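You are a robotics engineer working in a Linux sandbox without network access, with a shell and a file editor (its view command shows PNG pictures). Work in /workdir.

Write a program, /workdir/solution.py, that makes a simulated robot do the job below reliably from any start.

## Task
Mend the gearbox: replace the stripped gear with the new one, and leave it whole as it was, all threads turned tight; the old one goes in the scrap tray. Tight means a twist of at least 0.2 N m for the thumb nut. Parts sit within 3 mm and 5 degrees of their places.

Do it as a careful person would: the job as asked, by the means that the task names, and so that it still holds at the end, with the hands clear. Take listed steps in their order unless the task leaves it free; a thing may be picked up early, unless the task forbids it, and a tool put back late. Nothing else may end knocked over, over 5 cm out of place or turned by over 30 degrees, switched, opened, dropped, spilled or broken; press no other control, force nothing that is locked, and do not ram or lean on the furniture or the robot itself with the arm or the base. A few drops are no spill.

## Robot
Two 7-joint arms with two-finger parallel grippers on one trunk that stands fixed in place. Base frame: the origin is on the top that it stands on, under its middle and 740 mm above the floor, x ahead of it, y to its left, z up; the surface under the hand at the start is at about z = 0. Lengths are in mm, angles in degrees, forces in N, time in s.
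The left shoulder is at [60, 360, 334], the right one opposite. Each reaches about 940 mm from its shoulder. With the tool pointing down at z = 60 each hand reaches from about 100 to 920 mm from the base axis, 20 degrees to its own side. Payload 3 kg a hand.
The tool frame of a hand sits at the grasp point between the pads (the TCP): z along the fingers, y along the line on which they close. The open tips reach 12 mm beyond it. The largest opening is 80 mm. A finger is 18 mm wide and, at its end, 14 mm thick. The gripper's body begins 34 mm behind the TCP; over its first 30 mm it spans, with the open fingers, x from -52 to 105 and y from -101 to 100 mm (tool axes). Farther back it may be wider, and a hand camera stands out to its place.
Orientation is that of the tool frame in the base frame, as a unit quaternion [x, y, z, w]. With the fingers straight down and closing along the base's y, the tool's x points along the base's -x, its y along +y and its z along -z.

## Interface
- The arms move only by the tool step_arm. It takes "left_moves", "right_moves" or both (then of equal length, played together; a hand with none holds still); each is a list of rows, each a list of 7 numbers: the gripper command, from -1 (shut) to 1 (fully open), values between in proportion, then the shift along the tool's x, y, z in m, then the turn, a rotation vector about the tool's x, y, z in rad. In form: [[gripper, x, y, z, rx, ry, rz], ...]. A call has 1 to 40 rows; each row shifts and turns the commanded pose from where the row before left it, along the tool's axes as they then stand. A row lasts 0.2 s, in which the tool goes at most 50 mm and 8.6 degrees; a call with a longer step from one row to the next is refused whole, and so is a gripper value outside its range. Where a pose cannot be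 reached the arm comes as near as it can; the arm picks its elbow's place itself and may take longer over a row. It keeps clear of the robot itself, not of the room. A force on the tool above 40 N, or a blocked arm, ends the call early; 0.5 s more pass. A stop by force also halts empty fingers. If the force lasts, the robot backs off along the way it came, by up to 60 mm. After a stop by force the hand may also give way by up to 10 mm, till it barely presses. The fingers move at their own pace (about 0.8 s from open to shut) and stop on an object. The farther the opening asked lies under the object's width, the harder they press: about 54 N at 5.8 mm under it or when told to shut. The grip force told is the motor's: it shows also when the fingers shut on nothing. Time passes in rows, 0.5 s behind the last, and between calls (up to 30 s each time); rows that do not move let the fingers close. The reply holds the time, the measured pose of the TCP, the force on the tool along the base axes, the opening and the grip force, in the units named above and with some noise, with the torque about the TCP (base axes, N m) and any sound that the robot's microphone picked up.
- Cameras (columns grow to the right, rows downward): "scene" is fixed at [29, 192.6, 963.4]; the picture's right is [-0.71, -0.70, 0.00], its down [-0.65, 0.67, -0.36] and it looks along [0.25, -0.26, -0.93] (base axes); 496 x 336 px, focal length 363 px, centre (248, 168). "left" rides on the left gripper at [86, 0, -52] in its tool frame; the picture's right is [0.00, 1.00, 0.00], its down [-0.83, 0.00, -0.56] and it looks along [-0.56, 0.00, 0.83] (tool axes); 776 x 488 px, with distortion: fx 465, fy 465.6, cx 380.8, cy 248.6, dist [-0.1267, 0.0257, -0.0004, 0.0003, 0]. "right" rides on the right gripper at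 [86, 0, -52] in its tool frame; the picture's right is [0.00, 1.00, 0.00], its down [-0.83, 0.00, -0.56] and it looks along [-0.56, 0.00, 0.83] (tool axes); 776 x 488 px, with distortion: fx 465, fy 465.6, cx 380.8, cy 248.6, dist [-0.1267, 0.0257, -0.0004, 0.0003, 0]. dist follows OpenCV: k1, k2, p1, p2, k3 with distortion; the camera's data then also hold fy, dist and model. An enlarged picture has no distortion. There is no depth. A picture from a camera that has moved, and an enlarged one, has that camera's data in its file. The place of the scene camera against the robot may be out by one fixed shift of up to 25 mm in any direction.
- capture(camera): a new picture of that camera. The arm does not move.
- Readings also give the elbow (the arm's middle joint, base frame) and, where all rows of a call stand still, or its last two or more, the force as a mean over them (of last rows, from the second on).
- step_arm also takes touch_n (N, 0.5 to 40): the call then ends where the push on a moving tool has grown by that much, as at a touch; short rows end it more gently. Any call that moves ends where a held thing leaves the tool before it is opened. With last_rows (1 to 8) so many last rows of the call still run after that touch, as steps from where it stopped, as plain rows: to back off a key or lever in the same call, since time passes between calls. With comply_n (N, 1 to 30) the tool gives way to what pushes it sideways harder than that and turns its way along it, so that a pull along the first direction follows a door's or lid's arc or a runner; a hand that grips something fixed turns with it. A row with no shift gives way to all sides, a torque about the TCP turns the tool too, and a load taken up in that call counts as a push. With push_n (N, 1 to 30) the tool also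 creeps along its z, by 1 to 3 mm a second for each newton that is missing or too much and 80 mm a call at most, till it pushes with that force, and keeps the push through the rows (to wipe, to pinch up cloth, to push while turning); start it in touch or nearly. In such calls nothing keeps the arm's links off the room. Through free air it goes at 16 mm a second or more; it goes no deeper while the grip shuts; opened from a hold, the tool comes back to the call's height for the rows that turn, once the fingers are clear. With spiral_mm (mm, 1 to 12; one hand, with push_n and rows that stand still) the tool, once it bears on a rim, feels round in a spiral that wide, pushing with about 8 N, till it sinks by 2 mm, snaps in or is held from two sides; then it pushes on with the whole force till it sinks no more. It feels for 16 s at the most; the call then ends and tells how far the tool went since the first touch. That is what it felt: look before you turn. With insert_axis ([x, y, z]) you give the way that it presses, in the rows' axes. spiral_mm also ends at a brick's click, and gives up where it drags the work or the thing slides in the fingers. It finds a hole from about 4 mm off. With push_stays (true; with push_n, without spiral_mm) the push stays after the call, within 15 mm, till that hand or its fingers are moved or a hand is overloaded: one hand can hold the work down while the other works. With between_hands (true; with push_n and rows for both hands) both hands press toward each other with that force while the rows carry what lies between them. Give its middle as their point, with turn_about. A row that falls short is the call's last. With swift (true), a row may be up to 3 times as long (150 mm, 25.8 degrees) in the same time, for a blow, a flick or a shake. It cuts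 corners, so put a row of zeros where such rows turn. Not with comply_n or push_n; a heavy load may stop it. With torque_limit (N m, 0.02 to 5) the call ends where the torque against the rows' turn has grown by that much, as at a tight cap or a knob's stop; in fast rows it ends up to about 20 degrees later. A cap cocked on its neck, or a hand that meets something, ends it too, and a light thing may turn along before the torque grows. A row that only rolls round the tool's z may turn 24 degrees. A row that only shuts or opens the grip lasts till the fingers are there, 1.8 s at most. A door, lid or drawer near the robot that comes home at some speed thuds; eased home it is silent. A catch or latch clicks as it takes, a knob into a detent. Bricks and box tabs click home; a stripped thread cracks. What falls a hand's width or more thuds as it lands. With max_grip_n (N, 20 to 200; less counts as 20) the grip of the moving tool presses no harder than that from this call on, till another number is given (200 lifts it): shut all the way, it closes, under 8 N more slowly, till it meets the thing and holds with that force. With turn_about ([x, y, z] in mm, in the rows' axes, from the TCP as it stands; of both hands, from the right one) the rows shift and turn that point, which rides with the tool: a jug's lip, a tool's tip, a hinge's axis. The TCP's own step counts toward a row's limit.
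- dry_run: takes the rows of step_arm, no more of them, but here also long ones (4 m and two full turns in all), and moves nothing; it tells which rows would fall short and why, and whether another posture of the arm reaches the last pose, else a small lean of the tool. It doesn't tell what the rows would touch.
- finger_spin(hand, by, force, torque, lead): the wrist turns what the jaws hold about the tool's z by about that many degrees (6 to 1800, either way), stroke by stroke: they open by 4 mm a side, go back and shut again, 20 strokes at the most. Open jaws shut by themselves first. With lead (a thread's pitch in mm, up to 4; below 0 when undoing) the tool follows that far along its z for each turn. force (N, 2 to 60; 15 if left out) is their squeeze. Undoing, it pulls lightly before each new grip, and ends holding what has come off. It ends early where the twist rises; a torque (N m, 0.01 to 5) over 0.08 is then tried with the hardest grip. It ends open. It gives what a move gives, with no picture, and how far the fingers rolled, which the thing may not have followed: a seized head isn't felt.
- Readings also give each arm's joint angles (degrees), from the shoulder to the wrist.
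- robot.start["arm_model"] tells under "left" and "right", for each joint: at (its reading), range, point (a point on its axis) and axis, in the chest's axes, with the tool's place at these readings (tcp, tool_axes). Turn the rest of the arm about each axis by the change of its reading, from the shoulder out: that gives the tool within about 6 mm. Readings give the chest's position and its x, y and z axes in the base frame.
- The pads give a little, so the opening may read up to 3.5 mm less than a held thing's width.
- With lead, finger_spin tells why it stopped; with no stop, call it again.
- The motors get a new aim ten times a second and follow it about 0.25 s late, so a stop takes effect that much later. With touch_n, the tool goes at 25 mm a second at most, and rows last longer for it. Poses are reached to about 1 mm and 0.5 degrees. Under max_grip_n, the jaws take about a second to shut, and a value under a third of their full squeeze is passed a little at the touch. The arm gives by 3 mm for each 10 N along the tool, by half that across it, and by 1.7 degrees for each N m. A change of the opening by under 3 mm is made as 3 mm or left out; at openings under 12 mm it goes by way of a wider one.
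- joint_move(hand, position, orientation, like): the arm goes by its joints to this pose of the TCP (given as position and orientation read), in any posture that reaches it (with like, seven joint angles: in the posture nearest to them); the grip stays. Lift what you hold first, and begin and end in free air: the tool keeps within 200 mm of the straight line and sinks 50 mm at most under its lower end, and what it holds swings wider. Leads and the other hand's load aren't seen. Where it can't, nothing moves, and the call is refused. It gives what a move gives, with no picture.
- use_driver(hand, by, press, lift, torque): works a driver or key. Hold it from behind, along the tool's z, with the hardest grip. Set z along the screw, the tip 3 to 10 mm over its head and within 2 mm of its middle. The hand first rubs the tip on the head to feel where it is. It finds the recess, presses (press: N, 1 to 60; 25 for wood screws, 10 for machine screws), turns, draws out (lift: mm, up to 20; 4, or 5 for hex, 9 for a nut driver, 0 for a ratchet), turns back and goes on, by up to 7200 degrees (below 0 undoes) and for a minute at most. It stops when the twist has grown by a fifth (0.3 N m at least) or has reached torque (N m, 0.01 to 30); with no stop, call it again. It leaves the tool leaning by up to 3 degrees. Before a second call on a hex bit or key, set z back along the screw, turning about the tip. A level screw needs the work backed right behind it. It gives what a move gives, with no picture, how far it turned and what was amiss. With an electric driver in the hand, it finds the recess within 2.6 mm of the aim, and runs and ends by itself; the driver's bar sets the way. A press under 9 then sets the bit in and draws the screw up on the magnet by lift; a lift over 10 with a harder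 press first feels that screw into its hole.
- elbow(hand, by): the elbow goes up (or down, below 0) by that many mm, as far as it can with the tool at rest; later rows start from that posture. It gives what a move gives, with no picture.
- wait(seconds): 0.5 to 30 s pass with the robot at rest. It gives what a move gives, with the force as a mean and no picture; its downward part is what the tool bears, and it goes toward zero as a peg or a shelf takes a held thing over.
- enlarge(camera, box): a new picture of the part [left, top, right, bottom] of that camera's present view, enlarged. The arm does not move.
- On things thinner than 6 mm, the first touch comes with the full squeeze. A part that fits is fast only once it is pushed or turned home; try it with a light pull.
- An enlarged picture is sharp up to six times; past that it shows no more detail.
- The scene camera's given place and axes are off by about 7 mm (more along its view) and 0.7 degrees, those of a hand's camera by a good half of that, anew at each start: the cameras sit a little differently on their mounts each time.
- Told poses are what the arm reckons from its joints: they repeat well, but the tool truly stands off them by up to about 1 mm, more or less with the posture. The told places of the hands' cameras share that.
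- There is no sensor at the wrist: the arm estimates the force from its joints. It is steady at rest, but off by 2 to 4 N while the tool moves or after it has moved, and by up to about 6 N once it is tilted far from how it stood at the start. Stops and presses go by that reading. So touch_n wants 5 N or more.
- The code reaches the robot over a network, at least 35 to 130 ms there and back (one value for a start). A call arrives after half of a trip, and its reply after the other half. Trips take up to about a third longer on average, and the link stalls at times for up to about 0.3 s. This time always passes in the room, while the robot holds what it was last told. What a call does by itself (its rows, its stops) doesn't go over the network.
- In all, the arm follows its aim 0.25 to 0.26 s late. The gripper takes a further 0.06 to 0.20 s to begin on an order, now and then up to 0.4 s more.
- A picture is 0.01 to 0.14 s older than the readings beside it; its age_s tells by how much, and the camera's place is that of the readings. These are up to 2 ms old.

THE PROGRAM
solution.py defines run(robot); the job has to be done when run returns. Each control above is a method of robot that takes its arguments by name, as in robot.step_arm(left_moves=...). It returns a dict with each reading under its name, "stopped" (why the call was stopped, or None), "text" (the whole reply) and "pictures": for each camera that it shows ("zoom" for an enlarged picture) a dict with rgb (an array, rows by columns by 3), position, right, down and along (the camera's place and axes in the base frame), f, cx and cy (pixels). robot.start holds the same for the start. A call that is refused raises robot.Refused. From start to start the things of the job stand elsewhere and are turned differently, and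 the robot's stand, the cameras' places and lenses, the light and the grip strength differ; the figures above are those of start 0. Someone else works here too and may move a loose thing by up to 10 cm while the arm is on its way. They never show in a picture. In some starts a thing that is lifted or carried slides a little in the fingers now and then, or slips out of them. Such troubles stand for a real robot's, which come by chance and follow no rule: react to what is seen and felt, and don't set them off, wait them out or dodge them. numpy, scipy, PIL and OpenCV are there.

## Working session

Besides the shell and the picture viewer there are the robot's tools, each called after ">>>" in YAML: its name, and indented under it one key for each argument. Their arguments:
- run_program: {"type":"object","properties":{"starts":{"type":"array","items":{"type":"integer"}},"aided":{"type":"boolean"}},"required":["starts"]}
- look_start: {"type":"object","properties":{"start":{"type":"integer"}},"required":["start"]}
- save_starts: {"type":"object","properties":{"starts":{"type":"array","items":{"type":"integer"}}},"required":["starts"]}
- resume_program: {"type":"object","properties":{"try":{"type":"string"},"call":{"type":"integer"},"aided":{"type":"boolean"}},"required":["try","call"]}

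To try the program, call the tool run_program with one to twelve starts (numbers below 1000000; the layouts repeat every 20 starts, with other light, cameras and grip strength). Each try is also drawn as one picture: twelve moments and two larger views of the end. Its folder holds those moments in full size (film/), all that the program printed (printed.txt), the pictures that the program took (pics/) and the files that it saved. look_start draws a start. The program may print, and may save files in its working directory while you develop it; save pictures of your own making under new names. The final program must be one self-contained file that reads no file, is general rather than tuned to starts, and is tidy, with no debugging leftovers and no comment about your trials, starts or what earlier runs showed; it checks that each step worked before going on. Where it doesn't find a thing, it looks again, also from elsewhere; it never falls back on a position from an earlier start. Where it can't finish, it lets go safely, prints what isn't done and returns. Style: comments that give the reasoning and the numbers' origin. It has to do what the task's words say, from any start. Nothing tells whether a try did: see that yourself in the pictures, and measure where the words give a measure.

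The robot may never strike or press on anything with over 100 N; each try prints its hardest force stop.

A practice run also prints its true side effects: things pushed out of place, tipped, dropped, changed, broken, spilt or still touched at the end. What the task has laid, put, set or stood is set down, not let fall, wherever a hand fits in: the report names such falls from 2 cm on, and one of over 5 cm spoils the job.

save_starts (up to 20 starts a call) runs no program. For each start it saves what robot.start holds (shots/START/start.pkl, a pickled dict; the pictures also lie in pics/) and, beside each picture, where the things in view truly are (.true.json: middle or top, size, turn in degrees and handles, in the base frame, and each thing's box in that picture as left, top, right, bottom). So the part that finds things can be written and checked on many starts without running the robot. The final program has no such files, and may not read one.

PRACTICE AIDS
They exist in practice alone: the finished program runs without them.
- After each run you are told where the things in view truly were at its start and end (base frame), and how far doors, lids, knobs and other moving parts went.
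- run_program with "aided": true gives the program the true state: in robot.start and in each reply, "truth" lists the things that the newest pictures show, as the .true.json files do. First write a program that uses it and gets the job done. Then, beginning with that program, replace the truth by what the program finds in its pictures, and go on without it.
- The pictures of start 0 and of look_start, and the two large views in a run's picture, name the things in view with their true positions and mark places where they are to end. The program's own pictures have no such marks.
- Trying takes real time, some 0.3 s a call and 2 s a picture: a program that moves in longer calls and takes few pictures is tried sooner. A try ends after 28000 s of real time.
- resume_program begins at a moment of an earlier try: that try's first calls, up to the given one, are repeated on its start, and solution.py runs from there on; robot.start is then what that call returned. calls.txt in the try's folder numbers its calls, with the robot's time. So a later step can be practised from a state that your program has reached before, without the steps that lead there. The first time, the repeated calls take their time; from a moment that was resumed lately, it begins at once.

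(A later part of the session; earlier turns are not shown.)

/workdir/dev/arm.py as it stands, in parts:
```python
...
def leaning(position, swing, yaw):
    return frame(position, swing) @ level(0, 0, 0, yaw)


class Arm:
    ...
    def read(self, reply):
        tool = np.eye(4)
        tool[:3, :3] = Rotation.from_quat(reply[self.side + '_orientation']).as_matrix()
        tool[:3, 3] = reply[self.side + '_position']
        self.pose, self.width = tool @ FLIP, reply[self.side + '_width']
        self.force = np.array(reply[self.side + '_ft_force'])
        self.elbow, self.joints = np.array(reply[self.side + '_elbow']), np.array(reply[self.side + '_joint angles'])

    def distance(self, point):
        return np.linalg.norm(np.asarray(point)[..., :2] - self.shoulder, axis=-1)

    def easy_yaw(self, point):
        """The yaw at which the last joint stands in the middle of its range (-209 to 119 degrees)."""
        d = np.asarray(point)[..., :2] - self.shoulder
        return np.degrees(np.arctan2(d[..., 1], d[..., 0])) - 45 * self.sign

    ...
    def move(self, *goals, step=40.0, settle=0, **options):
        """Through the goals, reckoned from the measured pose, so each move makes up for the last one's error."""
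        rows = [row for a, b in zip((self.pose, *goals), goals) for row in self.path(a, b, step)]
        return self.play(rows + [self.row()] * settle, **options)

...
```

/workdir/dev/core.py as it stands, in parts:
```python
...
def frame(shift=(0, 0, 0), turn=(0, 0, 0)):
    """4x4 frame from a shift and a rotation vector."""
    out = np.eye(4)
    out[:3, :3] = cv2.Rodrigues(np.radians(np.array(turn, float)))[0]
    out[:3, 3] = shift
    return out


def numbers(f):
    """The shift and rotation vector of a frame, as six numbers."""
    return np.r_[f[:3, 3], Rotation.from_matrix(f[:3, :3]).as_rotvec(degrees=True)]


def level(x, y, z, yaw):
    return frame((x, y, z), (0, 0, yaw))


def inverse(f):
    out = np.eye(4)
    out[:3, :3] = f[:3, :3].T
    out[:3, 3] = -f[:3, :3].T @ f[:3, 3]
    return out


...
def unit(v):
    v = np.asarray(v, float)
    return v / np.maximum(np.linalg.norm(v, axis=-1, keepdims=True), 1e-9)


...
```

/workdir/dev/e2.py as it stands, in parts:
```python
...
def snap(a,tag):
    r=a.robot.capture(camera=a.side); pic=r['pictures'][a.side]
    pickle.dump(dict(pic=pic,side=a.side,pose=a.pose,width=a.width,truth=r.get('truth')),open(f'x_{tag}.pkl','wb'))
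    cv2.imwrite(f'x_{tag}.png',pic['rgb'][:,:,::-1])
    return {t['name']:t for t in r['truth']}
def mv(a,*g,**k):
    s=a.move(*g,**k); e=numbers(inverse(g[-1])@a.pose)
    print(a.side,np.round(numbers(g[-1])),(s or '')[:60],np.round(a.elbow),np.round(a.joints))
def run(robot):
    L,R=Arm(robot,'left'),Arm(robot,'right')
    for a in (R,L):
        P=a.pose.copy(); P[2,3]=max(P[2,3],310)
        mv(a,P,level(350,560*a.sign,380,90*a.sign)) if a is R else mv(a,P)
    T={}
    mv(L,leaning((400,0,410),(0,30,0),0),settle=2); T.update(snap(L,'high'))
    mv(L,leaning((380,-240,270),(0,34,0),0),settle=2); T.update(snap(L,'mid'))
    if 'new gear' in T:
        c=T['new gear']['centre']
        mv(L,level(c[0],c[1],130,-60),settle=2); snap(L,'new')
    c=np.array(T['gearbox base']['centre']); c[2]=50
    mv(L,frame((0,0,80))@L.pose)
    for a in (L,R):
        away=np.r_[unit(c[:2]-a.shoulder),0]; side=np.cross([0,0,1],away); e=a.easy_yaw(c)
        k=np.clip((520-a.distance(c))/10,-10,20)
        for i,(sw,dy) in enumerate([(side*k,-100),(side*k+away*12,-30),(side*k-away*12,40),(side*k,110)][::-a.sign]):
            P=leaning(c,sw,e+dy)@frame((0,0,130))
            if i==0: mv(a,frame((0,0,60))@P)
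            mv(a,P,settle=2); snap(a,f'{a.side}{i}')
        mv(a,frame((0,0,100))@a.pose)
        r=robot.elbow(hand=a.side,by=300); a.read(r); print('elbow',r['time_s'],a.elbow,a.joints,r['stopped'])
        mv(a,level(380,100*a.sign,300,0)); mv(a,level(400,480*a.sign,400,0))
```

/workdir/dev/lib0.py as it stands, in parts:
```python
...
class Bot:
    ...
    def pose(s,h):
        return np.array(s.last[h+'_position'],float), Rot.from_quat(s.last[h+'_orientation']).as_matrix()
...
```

```bash
cd /workdir
python - <<'E'
s=open('dev/e2.py').read()
a=s.index("def mv(")
s=s[:a]+'''def mv(a,*g,**k):
    s=a.move(*g,**k); e=numbers(inverse(g[-1])@a.pose)
    if s or np.abs(e).max()>6: print(a.side,np.round(numbers(g[-1])),(s or '')[:60],np.round(e),np.round(a.elbow),np.round(a.joints))
def gate(a): return level(350,220*a.sign,370,0)
def park(a):
    P=a.pose.copy(); P[2,3]=max(P[2,3],310 if P[0,3]>450 else 250)
    mv(a,P,gate(a),level(300,330*a.sign,620,0))
def run(robot):
    L,R=Arm(robot,'left'),Arm(robot,'right')
    park(R); P=L.pose.copy(); P[2,3]=max(P[2,3],310); mv(L,P)
    T={}
    mv(L,leaning((350,0,410),(0,30,0),0),settle=2); T.update(snap(L,'high'))
    mv(L,leaning((380,-240,270),(0,34,0),0),settle=2); T.update(snap(L,'mid'))
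    if 'new gear' in T:
        c=T['new gear']['centre']
        mv(L,level(c[0],c[1],110,-60),settle=2); snap(L,'new')
    c=np.array(T['gearbox base']['centre']); c[2]=50
    mv(L,frame((0,0,80))@L.pose)
    for a in (L,R):
        away=np.r_[unit(c[:2]-a.shoulder),0]; side=np.cross([0,0,1],away); e=a.easy_yaw(c)
        k=np.clip((520-a.distance(c))/10,-10,20)
        for i,(sw,dy) in enumerate([(side*k,-100),(side*k+away*12,-30),(side*k-away*12,40),(side*k,110)][::-a.sign]):
            P=leaning(c,sw,e+dy)@frame((0,0,130))
            if i==0: mv(a,*([gate(a)] if a is R else []),frame((0,0,60))@P)
            mv(a,P,settle=2); snap(a,f'{a.side}{i}')
        park(a)
'''
open('dev/e2.py','w').write(s)
E
cat dev/core.py dev/arm.py dev/e2.py > solution.py
```

```text
(no output)
```

>>> run_program:
  starts: [6,8,10,11,14,15,16,17,18,19]
  aided: true

```text
start 6: the program ran to its end; ended at 60 s after 29 calls; force stops 0; side effects: none; picture: runs/019_start6/film.png
truly, at the start (base frame, mm): gearbox base middle [193.0, -118.0, 39.0], turned -60.0 degrees; red gear middle [161.0, -64.0, 44.0], turned -60.0 degrees; new gear middle [348.0, -356.0, 24.0], turned 68.0 degrees; blue gear middle [201.0, -133.0, 49.0], turned -60.0 degrees; green gear middle [224.0, -172.0, 49.0], turned -60.0 degrees; clear cover middle [193.0, -118.0, 70.0], turned -60.0 degrees; thumb nut middle [142.0, -30.0, 72.0], turned -60.0 degrees; thumb nut middle [244.0, -206.0, 72.0], turned -60.0 degrees; stripped gear middle [184.0, -97.0, 44.0], turned -60.0 degrees; scrap top [292.0, 165.0, 4.0], turned -115.0 degrees; gearbox leaflet middle [579.0, -122.0, 133.0], turned -91.0 degrees; gear board middle [333.0, -328.0, 12.0], turned -82.0 degrees
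truly, at the end (base frame, mm): gearbox base middle [193.0, -118.0, 39.0], turned -60.0 degrees; red gear middle [161.0, -64.0, 44.0], turned -60.0 degrees; new gear middle [348.0, -356.0, 24.0], turned 68.0 degrees; blue gear middle [201.0, -133.0, 49.0], turned -60.0 degrees; green gear middle [224.0, -172.0, 49.0], turned -60.0 degrees; clear cover middle [193.0, -118.0, 70.0], turned -60.0 degrees; thumb nut middle [142.0, -30.0, 72.0], turned -60.0 degrees; thumb nut middle [244.0, -206.0, 72.0], turned -60.0 degrees; stripped gear middle [184.0, -97.0, 44.0], turned -60.0 degrees; scrap top [292.0, 165.0, 4.0], turned -115.0 degrees

start 8: the program ran to its end; ended at 58 s after 29 calls; force stops 0; side effects: none; picture: runs/019_start8/film.png
truly, at the start (base frame, mm): gearbox base middle [263.0, -23.0, 39.0], turned -141.0 degrees; red gear middle [312.0, 16.0, 44.0], turned -141.0 degrees; new gear middle [404.0, -227.0, 24.0], turned -128.0 degrees; blue gear middle [250.0, -34.0, 49.0], turned -141.0 degrees; green gear middle [215.0, -63.0, 49.0], turned -141.0 degrees; clear cover middle [263.0, -23.0, 70.0], turned -141.0 degrees; thumb nut middle [343.0, 41.0, 72.0], turned -141.0 degrees; thumb nut middle [184.0, -88.0, 72.0], turned -141.0 degrees; stripped gear middle [283.0, -11.0, 44.0], turned -141.0 degrees; scrap top [346.0, 279.0, 4.0], turned -122.0 degrees; gearbox leaflet middle [607.0, -15.0, 133.0], turned -87.0 degrees; gear board middle [398.0, -222.0, 12.0], turned -128.0 degrees; scrap tray middle [346.0, 279.0, 14.0], turned -122.0 degrees
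truly, at the end (base frame, mm): gearbox base middle [263.0, -23.0, 39.0], turned -141.0 degrees; red gear middle [312.0, 16.0, 44.0], turned -141.0 degrees; new gear middle [404.0, -227.0, 24.0], turned -128.0 degrees; blue gear middle [250.0, -34.0, 49.0], turned -141.0 degrees; green gear middle [215.0, -63.0, 49.0], turned -141.0 degrees; clear cover middle [263.0, -23.0, 70.0], turned -141.0 degrees; thumb nut middle [343.0, 41.0, 72.0], turned -141.0 degrees; thumb nut middle [184.0, -88.0, 72.0], turned -141.0 degrees; stripped gear middle [283.0, -11.0, 44.0], turned -141.0 degrees; scrap top [346.0, 279.0, 4.0], turned -122.0 degrees

start 10: the program ran to its end; ended at 59 s after 29 calls; force stops 0; side effects: none; picture: runs/019_start10/film.png
truly, at the start (base frame, mm): gearbox base middle [303.0, 50.0, 39.0], turned -96.0 degrees; new gear middle [263.0, -149.0, 24.0], turned -116.0 degrees; blue gear middle [301.0, 33.0, 49.0], turned -96.0 degrees; green gear middle [296.0, -12.0, 49.0], turned -96.0 degrees; clear cover middle [303.0, 50.0, 70.0], turned -96.0 degrees; thumb nut middle [314.0, 151.0, 72.0], turned -96.0 degrees; thumb nut middle [292.0, -52.0, 72.0], turned -96.0 degrees; gearbox leaflet middle [579.0, 44.0, 133.0], turned -88.0 degrees; scrap tray middle [283.0, 355.0, 14.0], turned -98.0 degrees
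truly, at the end (base frame, mm): gearbox base middle [303.0, 50.0, 39.0], turned -96.0 degrees; red gear middle [310.0, 112.0, 44.0], turned -96.0 degrees; new gear middle [263.0, -149.0, 24.0], turned -116.0 degrees; blue gear middle [301.0, 33.0, 49.0], turned -96.0 degrees; green gear middle [296.0, -12.0, 49.0], turned -96.0 degrees; clear cover middle [303.0, 50.0, 70.0], turned -96.0 degrees; thumb nut middle [314.0, 151.0, 72.0], turned -96.0 degrees; thumb nut middle [292.0, -52.0, 72.0], turned -96.0 degrees; stripped gear middle [308.0, 72.0, 44.0], turned -96.0 degrees; scrap top [283.0, 355.0, 4.0], turned -98.0 degrees

start 11: the program ran to its end; ended at 60 s after 29 calls; force stops 0; side effects: none; picture: runs/019_start11/film.png
truly, at the start (base frame, mm): gearbox base middle [244.0, 33.0, 39.0], turned -107.0 degrees; red gear middle [262.0, 94.0, 44.0], turned -107.0 degrees; new gear middle [370.0, -212.0, 22.0], turned -46.0 degrees; blue gear middle [239.0, 17.0, 49.0], turned -107.0 degrees; green gear middle [226.0, -26.0, 49.0], turned -107.0 degrees; clear cover middle [244.0, 33.0, 70.0], turned -107.0 degrees; thumb nut middle [273.0, 131.0, 72.0], turned -107.0 degrees; thumb nut middle [214.0, -64.0, 72.0], turned -107.0 degrees; stripped gear middle [253.0, 55.0, 44.0], turned -107.0 degrees; scrap top [291.0, 296.0, 4.0], turned -101.0 degrees; gearbox leaflet middle [585.0, 11.0, 133.0], turned -84.0 degrees; scrap tray middle [291.0, 296.0, 14.0], turned -101.0 degrees
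truly, at the end (base frame, mm): gearbox base middle [244.0, 33.0, 39.0], turned -107.0 degrees; red gear middle [262.0, 94.0, 44.0], turned -107.0 degrees; new gear middle [370.0, -212.0, 22.0], turned -46.0 degrees; blue gear middle [239.0, 17.0, 49.0], turned -107.0 degrees; green gear middle [226.0, -26.0, 49.0], turned -107.0 degrees; clear cover middle [244.0, 33.0, 70.0], turned -107.0 degrees; thumb nut middle [273.0, 131.0, 72.0], turned -107.0 degrees; thumb nut middle [214.0, -64.0, 72.0], turned -107.0 degrees; stripped gear middle [253.0, 55.0, 44.0], turned -107.0 degrees; scrap top [291.0, 296.0, 4.0], turned -101.0 degrees

start 14: the program ran to its end; ended at 58 s after 29 calls; force stops 0; side effects: none; picture: runs/019_start14/film.png
truly, at the start (base frame, mm): gearbox base middle [275.0, -20.0, 39.0], turned -116.0 degrees; red gear middle [302.0, 37.0, 44.0], turned -116.0 degrees; new gear middle [347.0, -262.0, 24.0], turned 40.0 degrees; blue gear middle [267.0, -35.0, 49.0], turned -116.0 degrees; green gear middle [247.0, -75.0, 49.0], turned -116.0 degrees; clear cover middle [275.0, -20.0, 70.0], turned -116.0 degrees; thumb nut middle [320.0, 72.0, 72.0], turned -116.0 degrees; thumb nut middle [229.0, -111.0, 72.0], turned -116.0 degrees; stripped gear middle [287.0, 0.0, 44.0], turned -116.0 degrees; scrap top [349.0, 205.0, 4.0], turned 19.0 degrees; gear board middle [389.0, -258.0, 12.0], turned -83.0 degrees; gearbox leaflet middle [601.0, -30.0, 133.0], turned -95.0 degrees; scrap tray middle [349.0, 205.0, 14.0], turned 19.0 degrees
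truly, at the end (base frame, mm): gearbox base middle [275.0, -20.0, 39.0], turned -116.0 degrees; red gear middle [302.0, 37.0, 44.0], turned -116.0 degrees; new gear middle [347.0, -262.0, 24.0], turned 40.0 degrees; blue gear middle [267.0, -35.0, 49.0], turned -116.0 degrees; green gear middle [247.0, -75.0, 49.0], turned -116.0 degrees; clear cover middle [275.0, -20.0, 70.0], turned -116.0 degrees; thumb nut middle [320.0, 72.0, 72.0], turned -116.0 degrees; thumb nut middle [229.0, -111.0, 72.0], turned -116.0 degrees; stripped gear middle [287.0, 0.0, 44.0], turned -116.0 degrees; scrap top [349.0, 205.0, 4.0], turned 19.0 degrees

start 15: the program ran to its end; ended at 54 s after 29 calls; force stops 0; side effects: none; picture: runs/019_start15/film.png
truly, at the start (base frame, mm): gearbox base middle [284.0, -121.0, 39.0], turned -47.0 degrees; red gear middle [241.0, -75.0, 44.0], turned -47.0 degrees; new gear middle [359.0, -319.0, 24.0], turned 137.0 degrees; blue gear middle [296.0, -134.0, 49.0], turned -47.0 degrees; green gear middle [327.0, -167.0, 49.0], turned -47.0 degrees; clear cover middle [284.0, -121.0, 70.0], turned -47.0 degrees; thumb nut middle [215.0, -47.0, 72.0], turned -47.0 degrees; thumb nut middle [354.0, -196.0, 72.0], turned -47.0 degrees; stripped gear middle [271.0, -102.0, 44.0], turned -47.0 degrees; scrap top [369.0, 141.0, 4.0], turned 130.0 degrees; gear board middle [403.0, -337.0, 12.0], turned -114.0 degrees; gearbox leaflet middle [609.0, -39.0, 133.0], turned -86.0 degrees; scrap tray middle [369.0, 141.0, 14.0], turned 130.0 degrees
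truly, at the end (base frame, mm): gearbox base middle [284.0, -121.0, 39.0], turned -47.0 degrees; red gear middle [241.0, -75.0, 44.0], turned -47.0 degrees; new gear middle [359.0, -319.0, 24.0], turned 137.0 degrees; blue gear middle [296.0, -134.0, 49.0], turned -47.0 degrees; green gear middle [327.0, -167.0, 49.0], turned -47.0 degrees; clear cover middle [284.0, -121.0, 70.0], turned -47.0 degrees; thumb nut middle [215.0, -47.0, 72.0], turned -47.0 degrees; thumb nut middle [354.0, -196.0, 72.0], turned -47.0 degrees; stripped gear middle [271.0, -102.0, 44.0], turned -47.0 degrees; scrap top [369.0, 141.0, 4.0], turned 130.0 degrees

start 16: the program ran to its end; ended at 58 s after 29 calls; force stops 0; side effects: none; picture: runs/019_start16/film.png
truly, at the start (base frame, mm): gearbox base middle [227.0, 69.0, 39.0], turned -39.0 degrees; red gear middle [178.0, 108.0, 44.0], turned -39.0 degrees; new gear middle [328.0, -216.0, 22.0], turned 34.0 degrees; blue gear middle [240.0, 58.0, 49.0], turned -39.0 degrees; green gear middle [275.0, 30.0, 49.0], turned -39.0 degrees; clear cover middle [227.0, 69.0, 70.0], turned -39.0 degrees; thumb nut middle [147.0, 133.0, 72.0], turned -39.0 degrees; thumb nut middle [306.0, 5.0, 72.0], turned -39.0 degrees; stripped gear middle [211.0, 86.0, 44.0], turned -39.0 degrees; scrap top [322.0, 333.0, 4.0], turned -82.0 degrees; gearbox leaflet middle [537.0, 27.0, 133.0], turned -84.0 degrees; scrap tray middle [322.0, 333.0, 14.0], turned -82.0 degrees
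truly, at the end (base frame, mm): gearbox base middle [227.0, 69.0, 39.0], turned -39.0 degrees; red gear middle [178.0, 108.0, 44.0], turned -39.0 degrees; new gear middle [328.0, -216.0, 22.0], turned 34.0 degrees; blue gear middle [240.0, 58.0, 49.0], turned -39.0 degrees; green gear middle [275.0, 30.0, 49.0], turned -39.0 degrees; clear cover middle [227.0, 69.0, 70.0], turned -39.0 degrees; thumb nut middle [147.0, 133.0, 72.0], turned -39.0 degrees; thumb nut middle [306.0, 5.0, 72.0], turned -39.0 degrees; stripped gear middle [211.0, 86.0, 44.0], turned -39.0 degrees; scrap top [322.0, 333.0, 4.0], turned -82.0 degrees

start 17: the program ran to its end; ended at 59 s after 29 calls; force stops 0; side effects: none; picture: runs/019_start17/film.png
truly, at the start (base frame, mm): gearbox base middle [388.0, -55.0, 39.0], turned -89.0 degrees; red gear middle [387.0, 8.0, 44.0], turned -89.0 degrees; new gear middle [276.0, -301.0, 22.0], turned -124.0 degrees; blue gear middle [388.0, -72.0, 49.0], turned -89.0 degrees; green gear middle [389.0, -117.0, 49.0], turned -89.0 degrees; clear cover middle [388.0, -55.0, 70.0], turned -89.0 degrees; thumb nut middle [387.0, 47.0, 72.0], turned -89.0 degrees; thumb nut middle [389.0, -157.0, 72.0], turned -89.0 degrees; stripped gear middle [391.0, -31.0, 44.0], turned -89.0 degrees; scrap top [296.0, 242.0, 4.0], turned -80.0 degrees; gearbox leaflet middle [583.0, -43.0, 133.0], turned -88.0 degrees; scrap tray middle [296.0, 242.0, 14.0], turned -80.0 degrees; gear board middle [324.0, -244.0, 12.0], turned -95.0 degrees
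truly, at the end (base frame, mm): gearbox base middle [388.0, -55.0, 39.0], turned -89.0 degrees; red gear middle [387.0, 8.0, 44.0], turned -89.0 degrees; new gear middle [276.0, -301.0, 22.0], turned -124.0 degrees; blue gear middle [388.0, -72.0, 49.0], turned -89.0 degrees; green gear middle [389.0, -117.0, 49.0], turned -89.0 degrees; clear cover middle [388.0, -55.0, 70.0], turned -89.0 degrees; thumb nut middle [387.0, 47.0, 72.0], turned -89.0 degrees; thumb nut middle [389.0, -157.0, 72.0], turned -89.0 degrees; stripped gear middle [391.0, -31.0, 44.0], turned -89.0 degrees; scrap top [296.0, 242.0, 4.0], turned -80.0 degrees

start 18: the program ran to its end; ended at 58 s after 29 calls; force stops 0; side effects: none; picture: runs/019_start18/film.png
truly, at the start (base frame, mm): gearbox base middle [303.0, 18.0, 39.0], turned -122.0 degrees; red gear middle [337.0, 71.0, 44.0], turned -122.0 degrees; new gear middle [252.0, -213.0, 24.0], turned 24.0 degrees; blue gear middle [294.0, 4.0, 49.0], turned -122.0 degrees; green gear middle [270.0, -35.0, 49.0], turned -122.0 degrees; clear cover middle [303.0, 18.0, 70.0], turned -122.0 degrees; thumb nut middle [357.0, 104.0, 72.0], turned -122.0 degrees; thumb nut middle [249.0, -68.0, 72.0], turned -122.0 degrees; stripped gear middle [318.0, 36.0, 44.0], turned -122.0 degrees; scrap top [274.0, 298.0, 4.0], turned -160.0 degrees; gearbox leaflet middle [525.0, 70.0, 133.0], turned -90.0 degrees; scrap tray middle [274.0, 298.0, 14.0], turned -160.0 degrees; gear board middle [258.0, -178.0, 12.0], turned -85.0 degrees
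truly, at the end (base frame, mm): gearbox base middle [303.0, 18.0, 39.0], turned -122.0 degrees; red gear middle [337.0, 71.0, 44.0], turned -122.0 degrees; new gear middle [252.0, -213.0, 24.0], turned 24.0 degrees; blue gear middle [294.0, 4.0, 49.0], turned -122.0 degrees; green gear middle [270.0, -35.0, 49.0], turned -122.0 degrees; clear cover middle [303.0, 18.0, 70.0], turned -122.0 degrees; thumb nut middle [357.0, 104.0, 72.0], turned -122.0 degrees; thumb nut middle [249.0, -68.0, 72.0], turned -122.0 degrees; stripped gear middle [318.0, 36.0, 44.0], turned -122.0 degrees; scrap top [274.0, 298.0, 4.0], turned -160.0 degrees

start 19: the program ran to its end; ended at 57 s after 29 calls; force stops 0; side effects: none; picture: runs/019_start19/film.png
truly, at the start (base frame, mm): gearbox base middle [332.0, -37.0, 39.0], turned -86.0 degrees; red gear middle [327.0, 26.0, 44.0], turned -86.0 degrees; new gear middle [295.0, -286.0, 24.0], turned 36.0 degrees; blue gear middle [333.0, -54.0, 49.0], turned -86.0 degrees; green gear middle [337.0, -99.0, 49.0], turned -86.0 degrees; clear cover middle [332.0, -37.0, 70.0], turned -86.0 degrees; thumb nut middle [324.0, 65.0, 72.0], turned -86.0 degrees; thumb nut middle [340.0, -139.0, 72.0], turned -86.0 degrees; stripped gear middle [333.0, -14.0, 44.0], turned -86.0 degrees; scrap top [242.0, 238.0, 4.0], turned -112.0 degrees; gearbox leaflet middle [534.0, -80.0, 133.0], turned -97.0 degrees
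truly, at the end (base frame, mm): gearbox base middle [332.0, -37.0, 39.0], turned -86.0 degrees; red gear middle [327.0, 26.0, 44.0], turned -86.0 degrees; new gear middle [295.0, -286.0, 24.0], turned 36.0 degrees; blue gear middle [333.0, -54.0, 49.0], turned -86.0 degrees; green gear middle [337.0, -99.0, 49.0], turned -86.0 degrees; clear cover middle [332.0, -37.0, 70.0], turned -86.0 degrees; thumb nut middle [324.0, 65.0, 72.0], turned -86.0 degrees; thumb nut middle [340.0, -139.0, 72.0], turned -86.0 degrees; stripped gear middle [333.0, -14.0, 44.0], turned -86.0 degrees; scrap top [242.0, 238.0, 4.0], turned -112.0 degrees
```

```bash
cd /workdir && ls dev runs && cat dev/core.py
```

```text
dev:
arm.py
build2.py
build_model.py
core.py
e1.py
e2.py
he.py
lib0.py
m.py
model.pkl
mont0.png
mont1.png
mount0.pkl
t1.py
t2.py
t3.py
t4.py
tab.py
v.png

runs:
002_start1
003_start0
004_start0
005_start0
006_start0
007_start0
008_start0
009_start0
010_start0
011_start0
012_start0
013_start0
014_start0
015_start1
015_start13
015_start2
015_start6
016_start1
016_start8
017_start0
017_start1
017_start12
017_start13
017_start2
017_start3
017_start4
017_start5
017_start6
017_start7
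017_start8
017_start9
018_start12
018_start6
019_start10
019_start11
019_start14
019_start15
019_start16
019_start17
019_start18
019_start19
019_start6
019_start8
import cv2
import numpy as np
from scipy.spatial.transform import Rotation

# ---------------------------------------------------------------- rigid frames (mm, degrees)

def frame(shift=(0, 0, 0), turn=(0, 0, 0)):
    """4x4 frame from a shift and a rotation vector."""
    out = np.eye(4)
    out[:3, :3] = cv2.Rodrigues(np.radians(np.array(turn, float)))[0]
    out[:3, 3] = shift
    return out


def numbers(f):
    """The shift and rotation vector of a frame, as six numbers."""
    return np.r_[f[:3, 3], Rotation.from_matrix(f[:3, :3]).as_rotvec(degrees=True)]


def level(x, y, z, yaw):
    return frame((x, y, z), (0, 0, yaw))


def inverse(f):
    out = np.eye(4)
    out[:3, :3] = f[:3, :3].T
    out[:3, 3] = -f[:3, :3].T @ f[:3, 3]
    return out


def apply(f, points):
    return np.asarray(points, float) @ f[:3, :3].T + f[:3, 3]


def heading(f):
    return np.degrees(np.arctan2(f[1, 0], f[0, 0]))


def tilt(f):
    return np.degrees(np.arccos(np.clip(f[2, 2], -1, 1)))


def wrap(angle, period=360.0):
    return (angle + period / 2) % period - period / 2


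def unit(v):
    v = np.asarray(v, float)
    return v / np.maximum(np.linalg.norm(v, axis=-1, keepdims=True), 1e-9)


# ---------------------------------------------------------------- shapes

class Solid:
    """An upright prism with a star-shaped outline. `edges` names the edges worth looking for:
    t(op), b(ottom), v(ertical; of a round solid, its two contour lines). A `flat` one hides nothing."""

    def __init__(self, outline, z0, z1, at=(0, 0), edges='tbv', step=1.5, radius=None, flat=False):
        self.z0, self.z1, self.at, self.radius, self.flat = z0, z1, np.array(at, float), radius, flat
        self.edges, self.step = edges, step
        a = np.array(outline, float)
        self.outline = a + self.at
        d = np.roll(a, -1, 0) - a
        out = unit(np.c_[d[:, 1], -d[:, 0], np.zeros(len(a))])
        rows = []
        for i in range(len(a)):
            n = max(1, round(np.linalg.norm(d[i]) / step))
            for s in (np.arange(n) + 0.5) / n:
                for key, z, up in (('t', z1, 1), ('b', z0, -1)):
                    if key in edges:
                        rows.append([*(self.outline[i] + s * d[i]), z, *unit(d[i]), 0, *out[i], 0, 0, up])
            if 'v' in edges and radius is None:
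                rows += [[*self.outline[i], z, 0, 0, 1, *out[i], *out[i - 1]] for z in self.heights()]
        # A row: point, direction of the edge, and the normals of the two faces that meet there.
        self.rows = np.array(rows, float).reshape(-1, 12)
        dense = (a[:, None] + np.linspace(0, 1, 40)[:, None] * d[:, None]).reshape(-1, 2)
        self.reach = np.interp(np.arange(720) * np.pi / 360 - np.pi, np.arctan2(dense[:, 1], dense[:, 0]),
                               np.hypot(*dense.T), period=2 * np.pi)

    def heights(self):
        n = max(1, round((self.z1 - self.z0) / self.step))
        return self.z0 + (np.arange(n) + 0.5) / n * (self.z1 - self.z0)

    def rows_from(self, eye):
        rows = self.rows
        rows = rows[np.maximum(((eye - rows[:, :3]) * rows[:, 6:9]).sum(1),
                               ((eye - rows[:, :3]) * rows[:, 9:]).sum(1)) > 0]
        to_eye = eye[:2] - self.at
        if self.radius and 'v' in self.edges and np.hypot(*to_eye) > 1.5 * self.radius:
            for side in (-1, 1):
                a = np.arctan2(to_eye[1], to_eye[0]) + side * np.arccos(self.radius / np.hypot(*to_eye))
                n = np.array([np.cos(a), np.sin(a), 0])
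                rows = np.vstack([rows, [[*(self.at + self.radius * n[:2]), z, 0, 0, 1, *n, *n]
                                         for z in self.heights()]])
        return rows

    def hides(self, points, eye):
        """Which points lie behind this solid as seen from the eye."""
        p, d = points[:, :2] - self.at, eye - points
        dz = np.where(np.abs(d[:, 2]) < 1e-6, 1e-6, d[:, 2])
        ta, tb = (self.z0 - points[:, 2]) / dz, (self.z1 - points[:, 2]) / dz
        dd = (d[:, :2] ** 2).sum(1) + 1e-9
        mid = -(p * d[:, :2]).sum(1) / dd
        half = np.sqrt(np.maximum(mid ** 2 - ((p ** 2).sum(1) - self.reach.max() ** 2) / dd, 0))
        lo = np.maximum(np.maximum(np.minimum(ta, tb), mid - half), 0)
        hi = np.minimum(np.minimum(np.maximum(ta, tb), mid + half), 1)
        hidden = hi > lo + 1e-9
        if self.radius is None and hidden.any():
            k = np.flatnonzero(hidden)
            t = lo[k, None] + (hi - lo)[k, None] * np.linspace(0, 1, 14)
            q = p[k, None] + t[..., None] * d[k, None, :2]
            index = np.rint((np.arctan2(q[..., 1], q[..., 0]) + np.pi) * 360 / np.pi).astype(int) % 720
            hidden[k] = (np.hypot(q[..., 0], q[..., 1]) < self.reach[index]).any(1)
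        return hidden


def cylinder(radius, z0, z1, at=(0, 0), edges='tbv', step=1.2, flat=False, n=None):
    n = n or max(14, round(2 * np.pi * radius / step))
    a = np.arange(n) * 2 * np.pi / n
    corner = radius / np.cos(np.pi / n)  # so that the sides' middles lie on the circle
    return Solid(corner * np.c_[np.cos(a), np.sin(a)], z0, z1, at, edges, max(step, 2 * np.pi * radius / n),
                 radius, flat)


def block(length, width, z0, z1, at=(0, 0), edges='tbv', step=2.0, flat=False):
    corners = np.array([[1, -1], [1, 1], [-1, 1], [-1, -1]]) * [length / 2, width / 2]
    return Solid(corners, z0, z1, at, edges, step, None, flat)


# ---------------------------------------------------------------- pictures

class View:
    """A picture, its lens, and `pose`: the camera's frame (right, down, along) in the base frame."""

    def __init__(self, picture):
        self.rgb = np.ascontiguousarray(picture['rgb'][..., :3])
        self.size = self.rgb.shape[1::-1]
        self.focal = np.array([picture['f'], picture.get('fy', picture['f'])], float)
        self.centre = np.array([picture['cx'], picture['cy']], float)
        self.dist = np.array(picture.get('dist', np.zeros(5)), float)
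        self.told = np.eye(4)
        axes = np.array([picture['right'], picture['down'], picture['along']], float).T
        self.told[:3, :3] = Rotation.from_matrix(axes).as_matrix()
        self.told[:3, 3] = picture['position']
        self.pose = self.told
        self.blind = np.zeros(self.rgb.shape[:2], bool)
        self._slopes, self._maps = None, {}

    def lens(self, p):
        """Pixels of points given in the camera's frame."""
        z = np.maximum(p[..., 2], 1.0)
        x, y = np.clip(p[..., 0] / z, -1.6, 1.6), np.clip(p[..., 1] / z, -1.6, 1.6)
        k1, k2, p1, p2, k3 = self.dist
        r = x * x + y * y
        scale = 1 + r * (k1 + r * (k2 + r * k3))
        return np.stack([x * scale + 2 * p1 * x * y + p2 * (r + 2 * x * x),
                         y * scale + p1 * (r + 2 * y * y) + 2 * p2 * x * y], -1) * self.focal + self.centre

    def pixels(self, points):
        return self.lens(apply(inverse(self.pose), points))

    def on_plane(self, pixels, z):
        """Where the rays through these pixels meet the level plane at height z."""
        matrix = np.array([[self.focal[0], 0, self.centre[0]], [0, self.focal[1], self.centre[1]], [0, 0, 1]])
        xy = cv2.undistortPoints(np.array(pixels, float).reshape(-1, 1, 2), matrix, self.dist).reshape(-1, 2)
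        rays = np.c_[xy, np.ones(len(xy))] @ self.pose[:3, :3].T
        return self.pose[:3, 3] + rays * ((z - self.pose[2, 3]) / np.minimum(rays[:, 2], -0.05))[:, None]

    def shows(self, uv, margin=3):
        u, v = np.rint(uv[..., 0]).astype(int), np.rint(uv[..., 1]).astype(int)
        inside = (u >= margin) & (v >= margin) & (u < self.size[0] - margin) & (v < self.size[1] - margin)
        return inside & ~self.blind[np.clip(v, 0, self.size[1] - 1), np.clip(u, 0, self.size[0] - 1)]

    def slopes(self):
        """Colour gradients (x, y) per pixel. The square root evens out edges in shade and in light."""
        if self._slopes is None:
            image = cv2.GaussianBlur(np.sqrt(self.rgb.astype(np.float32) + 6) * 16, (0, 0), 0.8)
            self._slopes = [cv2.Sobel(image, cv2.CV_32F, 1 - k, k, ksize=3, scale=1 / 8) for k in (0, 1)]
        return self._slopes

    def edge_strength(self, uv, normal):
        """How much of an edge across `normal` there is at uv (N x K x 2)."""
        uv = uv.astype(np.float32)
        gx, gy = (cv2.remap(g, uv[..., 0], uv[..., 1], cv2.INTER_CUBIC) for g in self.slopes())
        nx, ny = normal[:, 0, None, None], normal[:, 1, None, None]
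        return np.linalg.norm(gx * nx + gy * ny, axis=-1) - np.linalg.norm(gy * nx - gx * ny, axis=-1)

    def edge_maps(self, slack):
        """For eight directions: near 1 within `slack` px of an edge across that direction. The local
        mean is taken off, or any busy patch (the leaflet, say) would look like everything."""
        if slack not in self._maps:
            gx, gy = self.slopes()
            xx, yy, xy = (gx * gx).sum(-1), (gy * gy).sum(-1), (gx * gy).sum(-1)
            disc = cv2.getStructuringElement(cv2.MORPH_ELLIPSE, (2 * slack + 1,) * 2)
            maps = []
            for a in np.arange(8) * np.pi / 8:
                across = np.maximum(xx * np.cos(a) ** 2 + yy * np.sin(a) ** 2 + xy * np.sin(2 * a), 0)
                g = np.maximum(np.sqrt(across) - 1.5 * np.sqrt(np.maximum(xx + yy - across, 0)) - 0.5, 0)
                g = cv2.GaussianBlur(cv2.dilate((g / (g + 4)).astype(np.float32), disc), (0, 0), 0.3 + slack / 2)
                maps.append(g - 0.7 * cv2.blur(g, (25 + 6 * slack,) * 2))
            self._maps[slack] = np.array(maps)
        return self._maps[slack]


def likeness(view, rows, frames, slack):
    """Mean edge evidence for the same edge samples at each of many frames (in the camera)."""
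    maps, scores = view.edge_maps(slack), []
    frames, rows = np.array(frames, np.float32), rows.astype(np.float32)
    for part in np.array_split(frames, 1 + len(frames) * len(rows) // 150000):
        turn = part[:, :3, :3].transpose(0, 2, 1)
        p = rows[:, :3] @ turn + part[:, None, :3, 3]
        t = rows[:, 3:6] @ turn
        along = t[..., :2] * p[..., 2:] - p[..., :2] * t[..., 2:]
        way = np.rint(np.arctan2(along[..., 0], -along[..., 1]) * 8 / np.pi).astype(int) % 8
        uv = view.lens(p)
        u, v = (np.clip(np.rint(uv[..., k]).astype(int), 0, view.size[k] - 1) for k in (0, 1))
        scores.append((maps[way, v, u] * view.shows(uv)).mean(1))
    return np.concatenate(scores)


def visible_edges(view, placed):
    """For each (solids, frame in the camera) the edge samples that the view shows."""
    eyes = [inverse(f)[:3, 3] for _, f in placed]
    out = []
    for (solids, f), eye in zip(placed, eyes):
        rows = np.vstack([s.rows_from(eye) for s in solids])
        in_camera = apply(f, rows[:, :3])
        rows = rows[view.shows(view.lens(in_camera)) & (in_camera[:, 2] > 20)]
        lifted = apply(f, rows[:, :3] + 0.3 * (rows[:, 6:9] + np.abs(rows[:, 9:]) * [0, 0, 1]))
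        free = np.ones(len(rows), bool)
        for (others, g), other_eye in zip(placed, eyes):
            local = apply(inverse(g), lifted)
            for solid in others:
                if not solid.flat:
                    free &= ~solid.hides(local, other_eye)
        out.append(rows[free])
    return out


def project_edges(view, rows, f):
    uv = view.lens(apply(f, rows[:, :3]))
    along = unit(view.lens(apply(f, rows[:, :3] + 0.1 * rows[:, 3:6])) - uv)
    return uv, np.c_[along[:, 1], -along[:, 0]]


def nearest_edges(view, uv, normal, reach):
    """Offset (px, along the normal) and strength of the likeliest edge within reach of each sample."""
    if not len(uv):
        return np.zeros(0), np.zeros(0)
    steps = np.arange(-np.ceil(reach) - 0.5, np.ceil(reach) + 0.75, 0.5)
    g = view.edge_strength(uv[:, None] + steps[:, None] * normal[:, None], normal)
    peak = (g[:, 1:-1] >= g[:, :-2]) & (g[:, 1:-1] > g[:, 2:]) & (g[:, 1:-1] > 0)
    worth = np.where(peak, np.sqrt(np.abs(g[:, 1:-1])) * np.exp(-0.7 * (steps[1:-1] / reach) ** 2), 0)
    i, k = np.arange(len(uv)), worth.argmax(1) + 1
    a, b, c = g[i, k - 1], g[i, k], g[i, k + 1]
    offset = steps[k] + 0.25 * np.clip((a - c) / np.minimum(a - 2 * b + c, -1e-6), -1, 1)
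    return offset, np.where(worth.max(1) > 0, b, 0)


def fit(sightings, guess, spread, reaches=(5, 3, 2, 1.5), start=None):
    """Move a model until its edges lie on those of the pictures.

    A sighting is (view, layout); layout(x) lists (solids, frame in the camera). x is held to `guess`
    by `spread` (one standard deviation each). Returns x and, for each sighting and body, the number
    of edge samples in view and the share of them that found an edge within 1 px."""
    guess, spread = np.array(guess, float), np.array(spread, float)
    x = guess.copy() if start is None else np.array(start, float)
    for reach in (*reaches, None):
        matches, support = [], []
        for view, layout in sightings:
            placed, found, shares = layout(x), [], []
            for rows, (_, f) in zip(visible_edges(view, placed), placed):
                uv, normal = project_edges(view, rows, f)
                offset, strength = nearest_edges(view, uv, normal, reach or 1.5)
                found.append((rows[:, :3], uv + offset[:, None] * normal, normal, strength / (strength + 4)))
                shares.append((len(rows), np.mean((np.abs(offset) < 1) & (strength > 1.5)) if len(rows) else 0))
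            matches.append(found)
            support.append(shares)
        if reach is None:
            return x, support

        def misses(y):
            return np.concatenate([((view.lens(apply(f, p)) - q) * n).sum(1)
                                   for (view, layout), found in zip(sightings, matches)
                                   for (_, f), (p, q, n, _) in zip(layout(y), found)])

        trust = np.concatenate([w for found in matches for *_, w in found]) ** 2
        miss, step = misses(x), np.zeros(len(x))
        slope = np.array([(misses(x + 0.01 * e) - miss) / 0.01 for e in np.eye(len(x))]).T
        for _ in range(6):
            weight = trust / (1 + ((miss + slope @ step) / (0.35 * reach)) ** 2)
            step = -np.linalg.solve(slope.T @ (slope * weight[:, None]) + np.diag(spread ** -2),
                                    slope.T @ (weight * miss) + (x - guess) / spread ** 2)
        x = x + step


# ---------------------------------------------------------------- the gearbox's parts
# Sizes were measured in enlarged pictures. The box's frame: origin on the table under its middle,
# x along the row of shafts toward the green gear. A loose part's frame: origin at its underside.

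MODULE = 2.5
PLATE_TOP, POST_TOP, STUD_TOP, SHAFT_TOP, HUB_TOP = 27.6, 60.0, 77.0, 64.0, 59.0
STUDS = (-102.0, 102.0)
SHAFT = {'red': -62.5, 'double': -22.5, 'blue': 17.5, 'green': 62.5}
SEAT = {'red': 29.0, 'double': 29.0, 'blue': 39.0, 'green': 39.0}
PITCH = {'red': 360 / 12, 'double': 360 / 10, 'blue': 360 / 22, 'green': 360 / 14}


def wheel(teeth, z0, z1, turn=0.0, missing=()):
    """A spur wheel, first tooth at `turn`; a flank runs straight from root to pitch circle to tip."""
    r = MODULE * teeth / 2
    flank = np.array([(r - 3.1, 1.7), (r, 1.8), (r + 2.25, 0.7)])
    tooth = np.vstack([flank * [1, -1], flank[::-1]])
    outline = [tooth @ level(0, 0, 0, turn + 360 * k / teeth)[:2, :2].T for k in range(teeth)]
    return Solid(np.vstack(outline), z0, z1, edges='tb', step=2.5)


def bore(radius, z, at=(0, 0)):
    return cylinder(radius, z - 0.1, z, at, 't', flat=True)


GEARS = {
    'red': [wheel(12, 0, 8), cylinder(9, 8, 30)],
    'double': [wheel(20, 0, 8, 9), wheel(10, 8, 19), cylinder(9, 19, 30)],
    'blue': [wheel(22, 0, 8), cylinder(9, 8, 20)],
    'green': [wheel(14, 0, 8), cylinder(9, 8, 20)],
}
NUT = [cylinder(12.5, 5.2, 14), bore(3.3, 14)]
HANDLE = [block(21.7, 11.9, 5, 19, (-2.4, 0), step=1.2)]
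BASE = ([block(235.7, 90, 0, PLATE_TOP, edges='t', step=3)]
        + [bore(3.25, 28.3, (u, v)) for u in (-108, 0, 108) for v in (-38, 38)]
        + [cylinder(6.9, PLATE_TOP, POST_TOP, (u, 0), step=1.5) for u in STUDS]
        + [cylinder(2, 60, SHAFT_TOP, (u, 0), 't') for u in SHAFT.values()])
```

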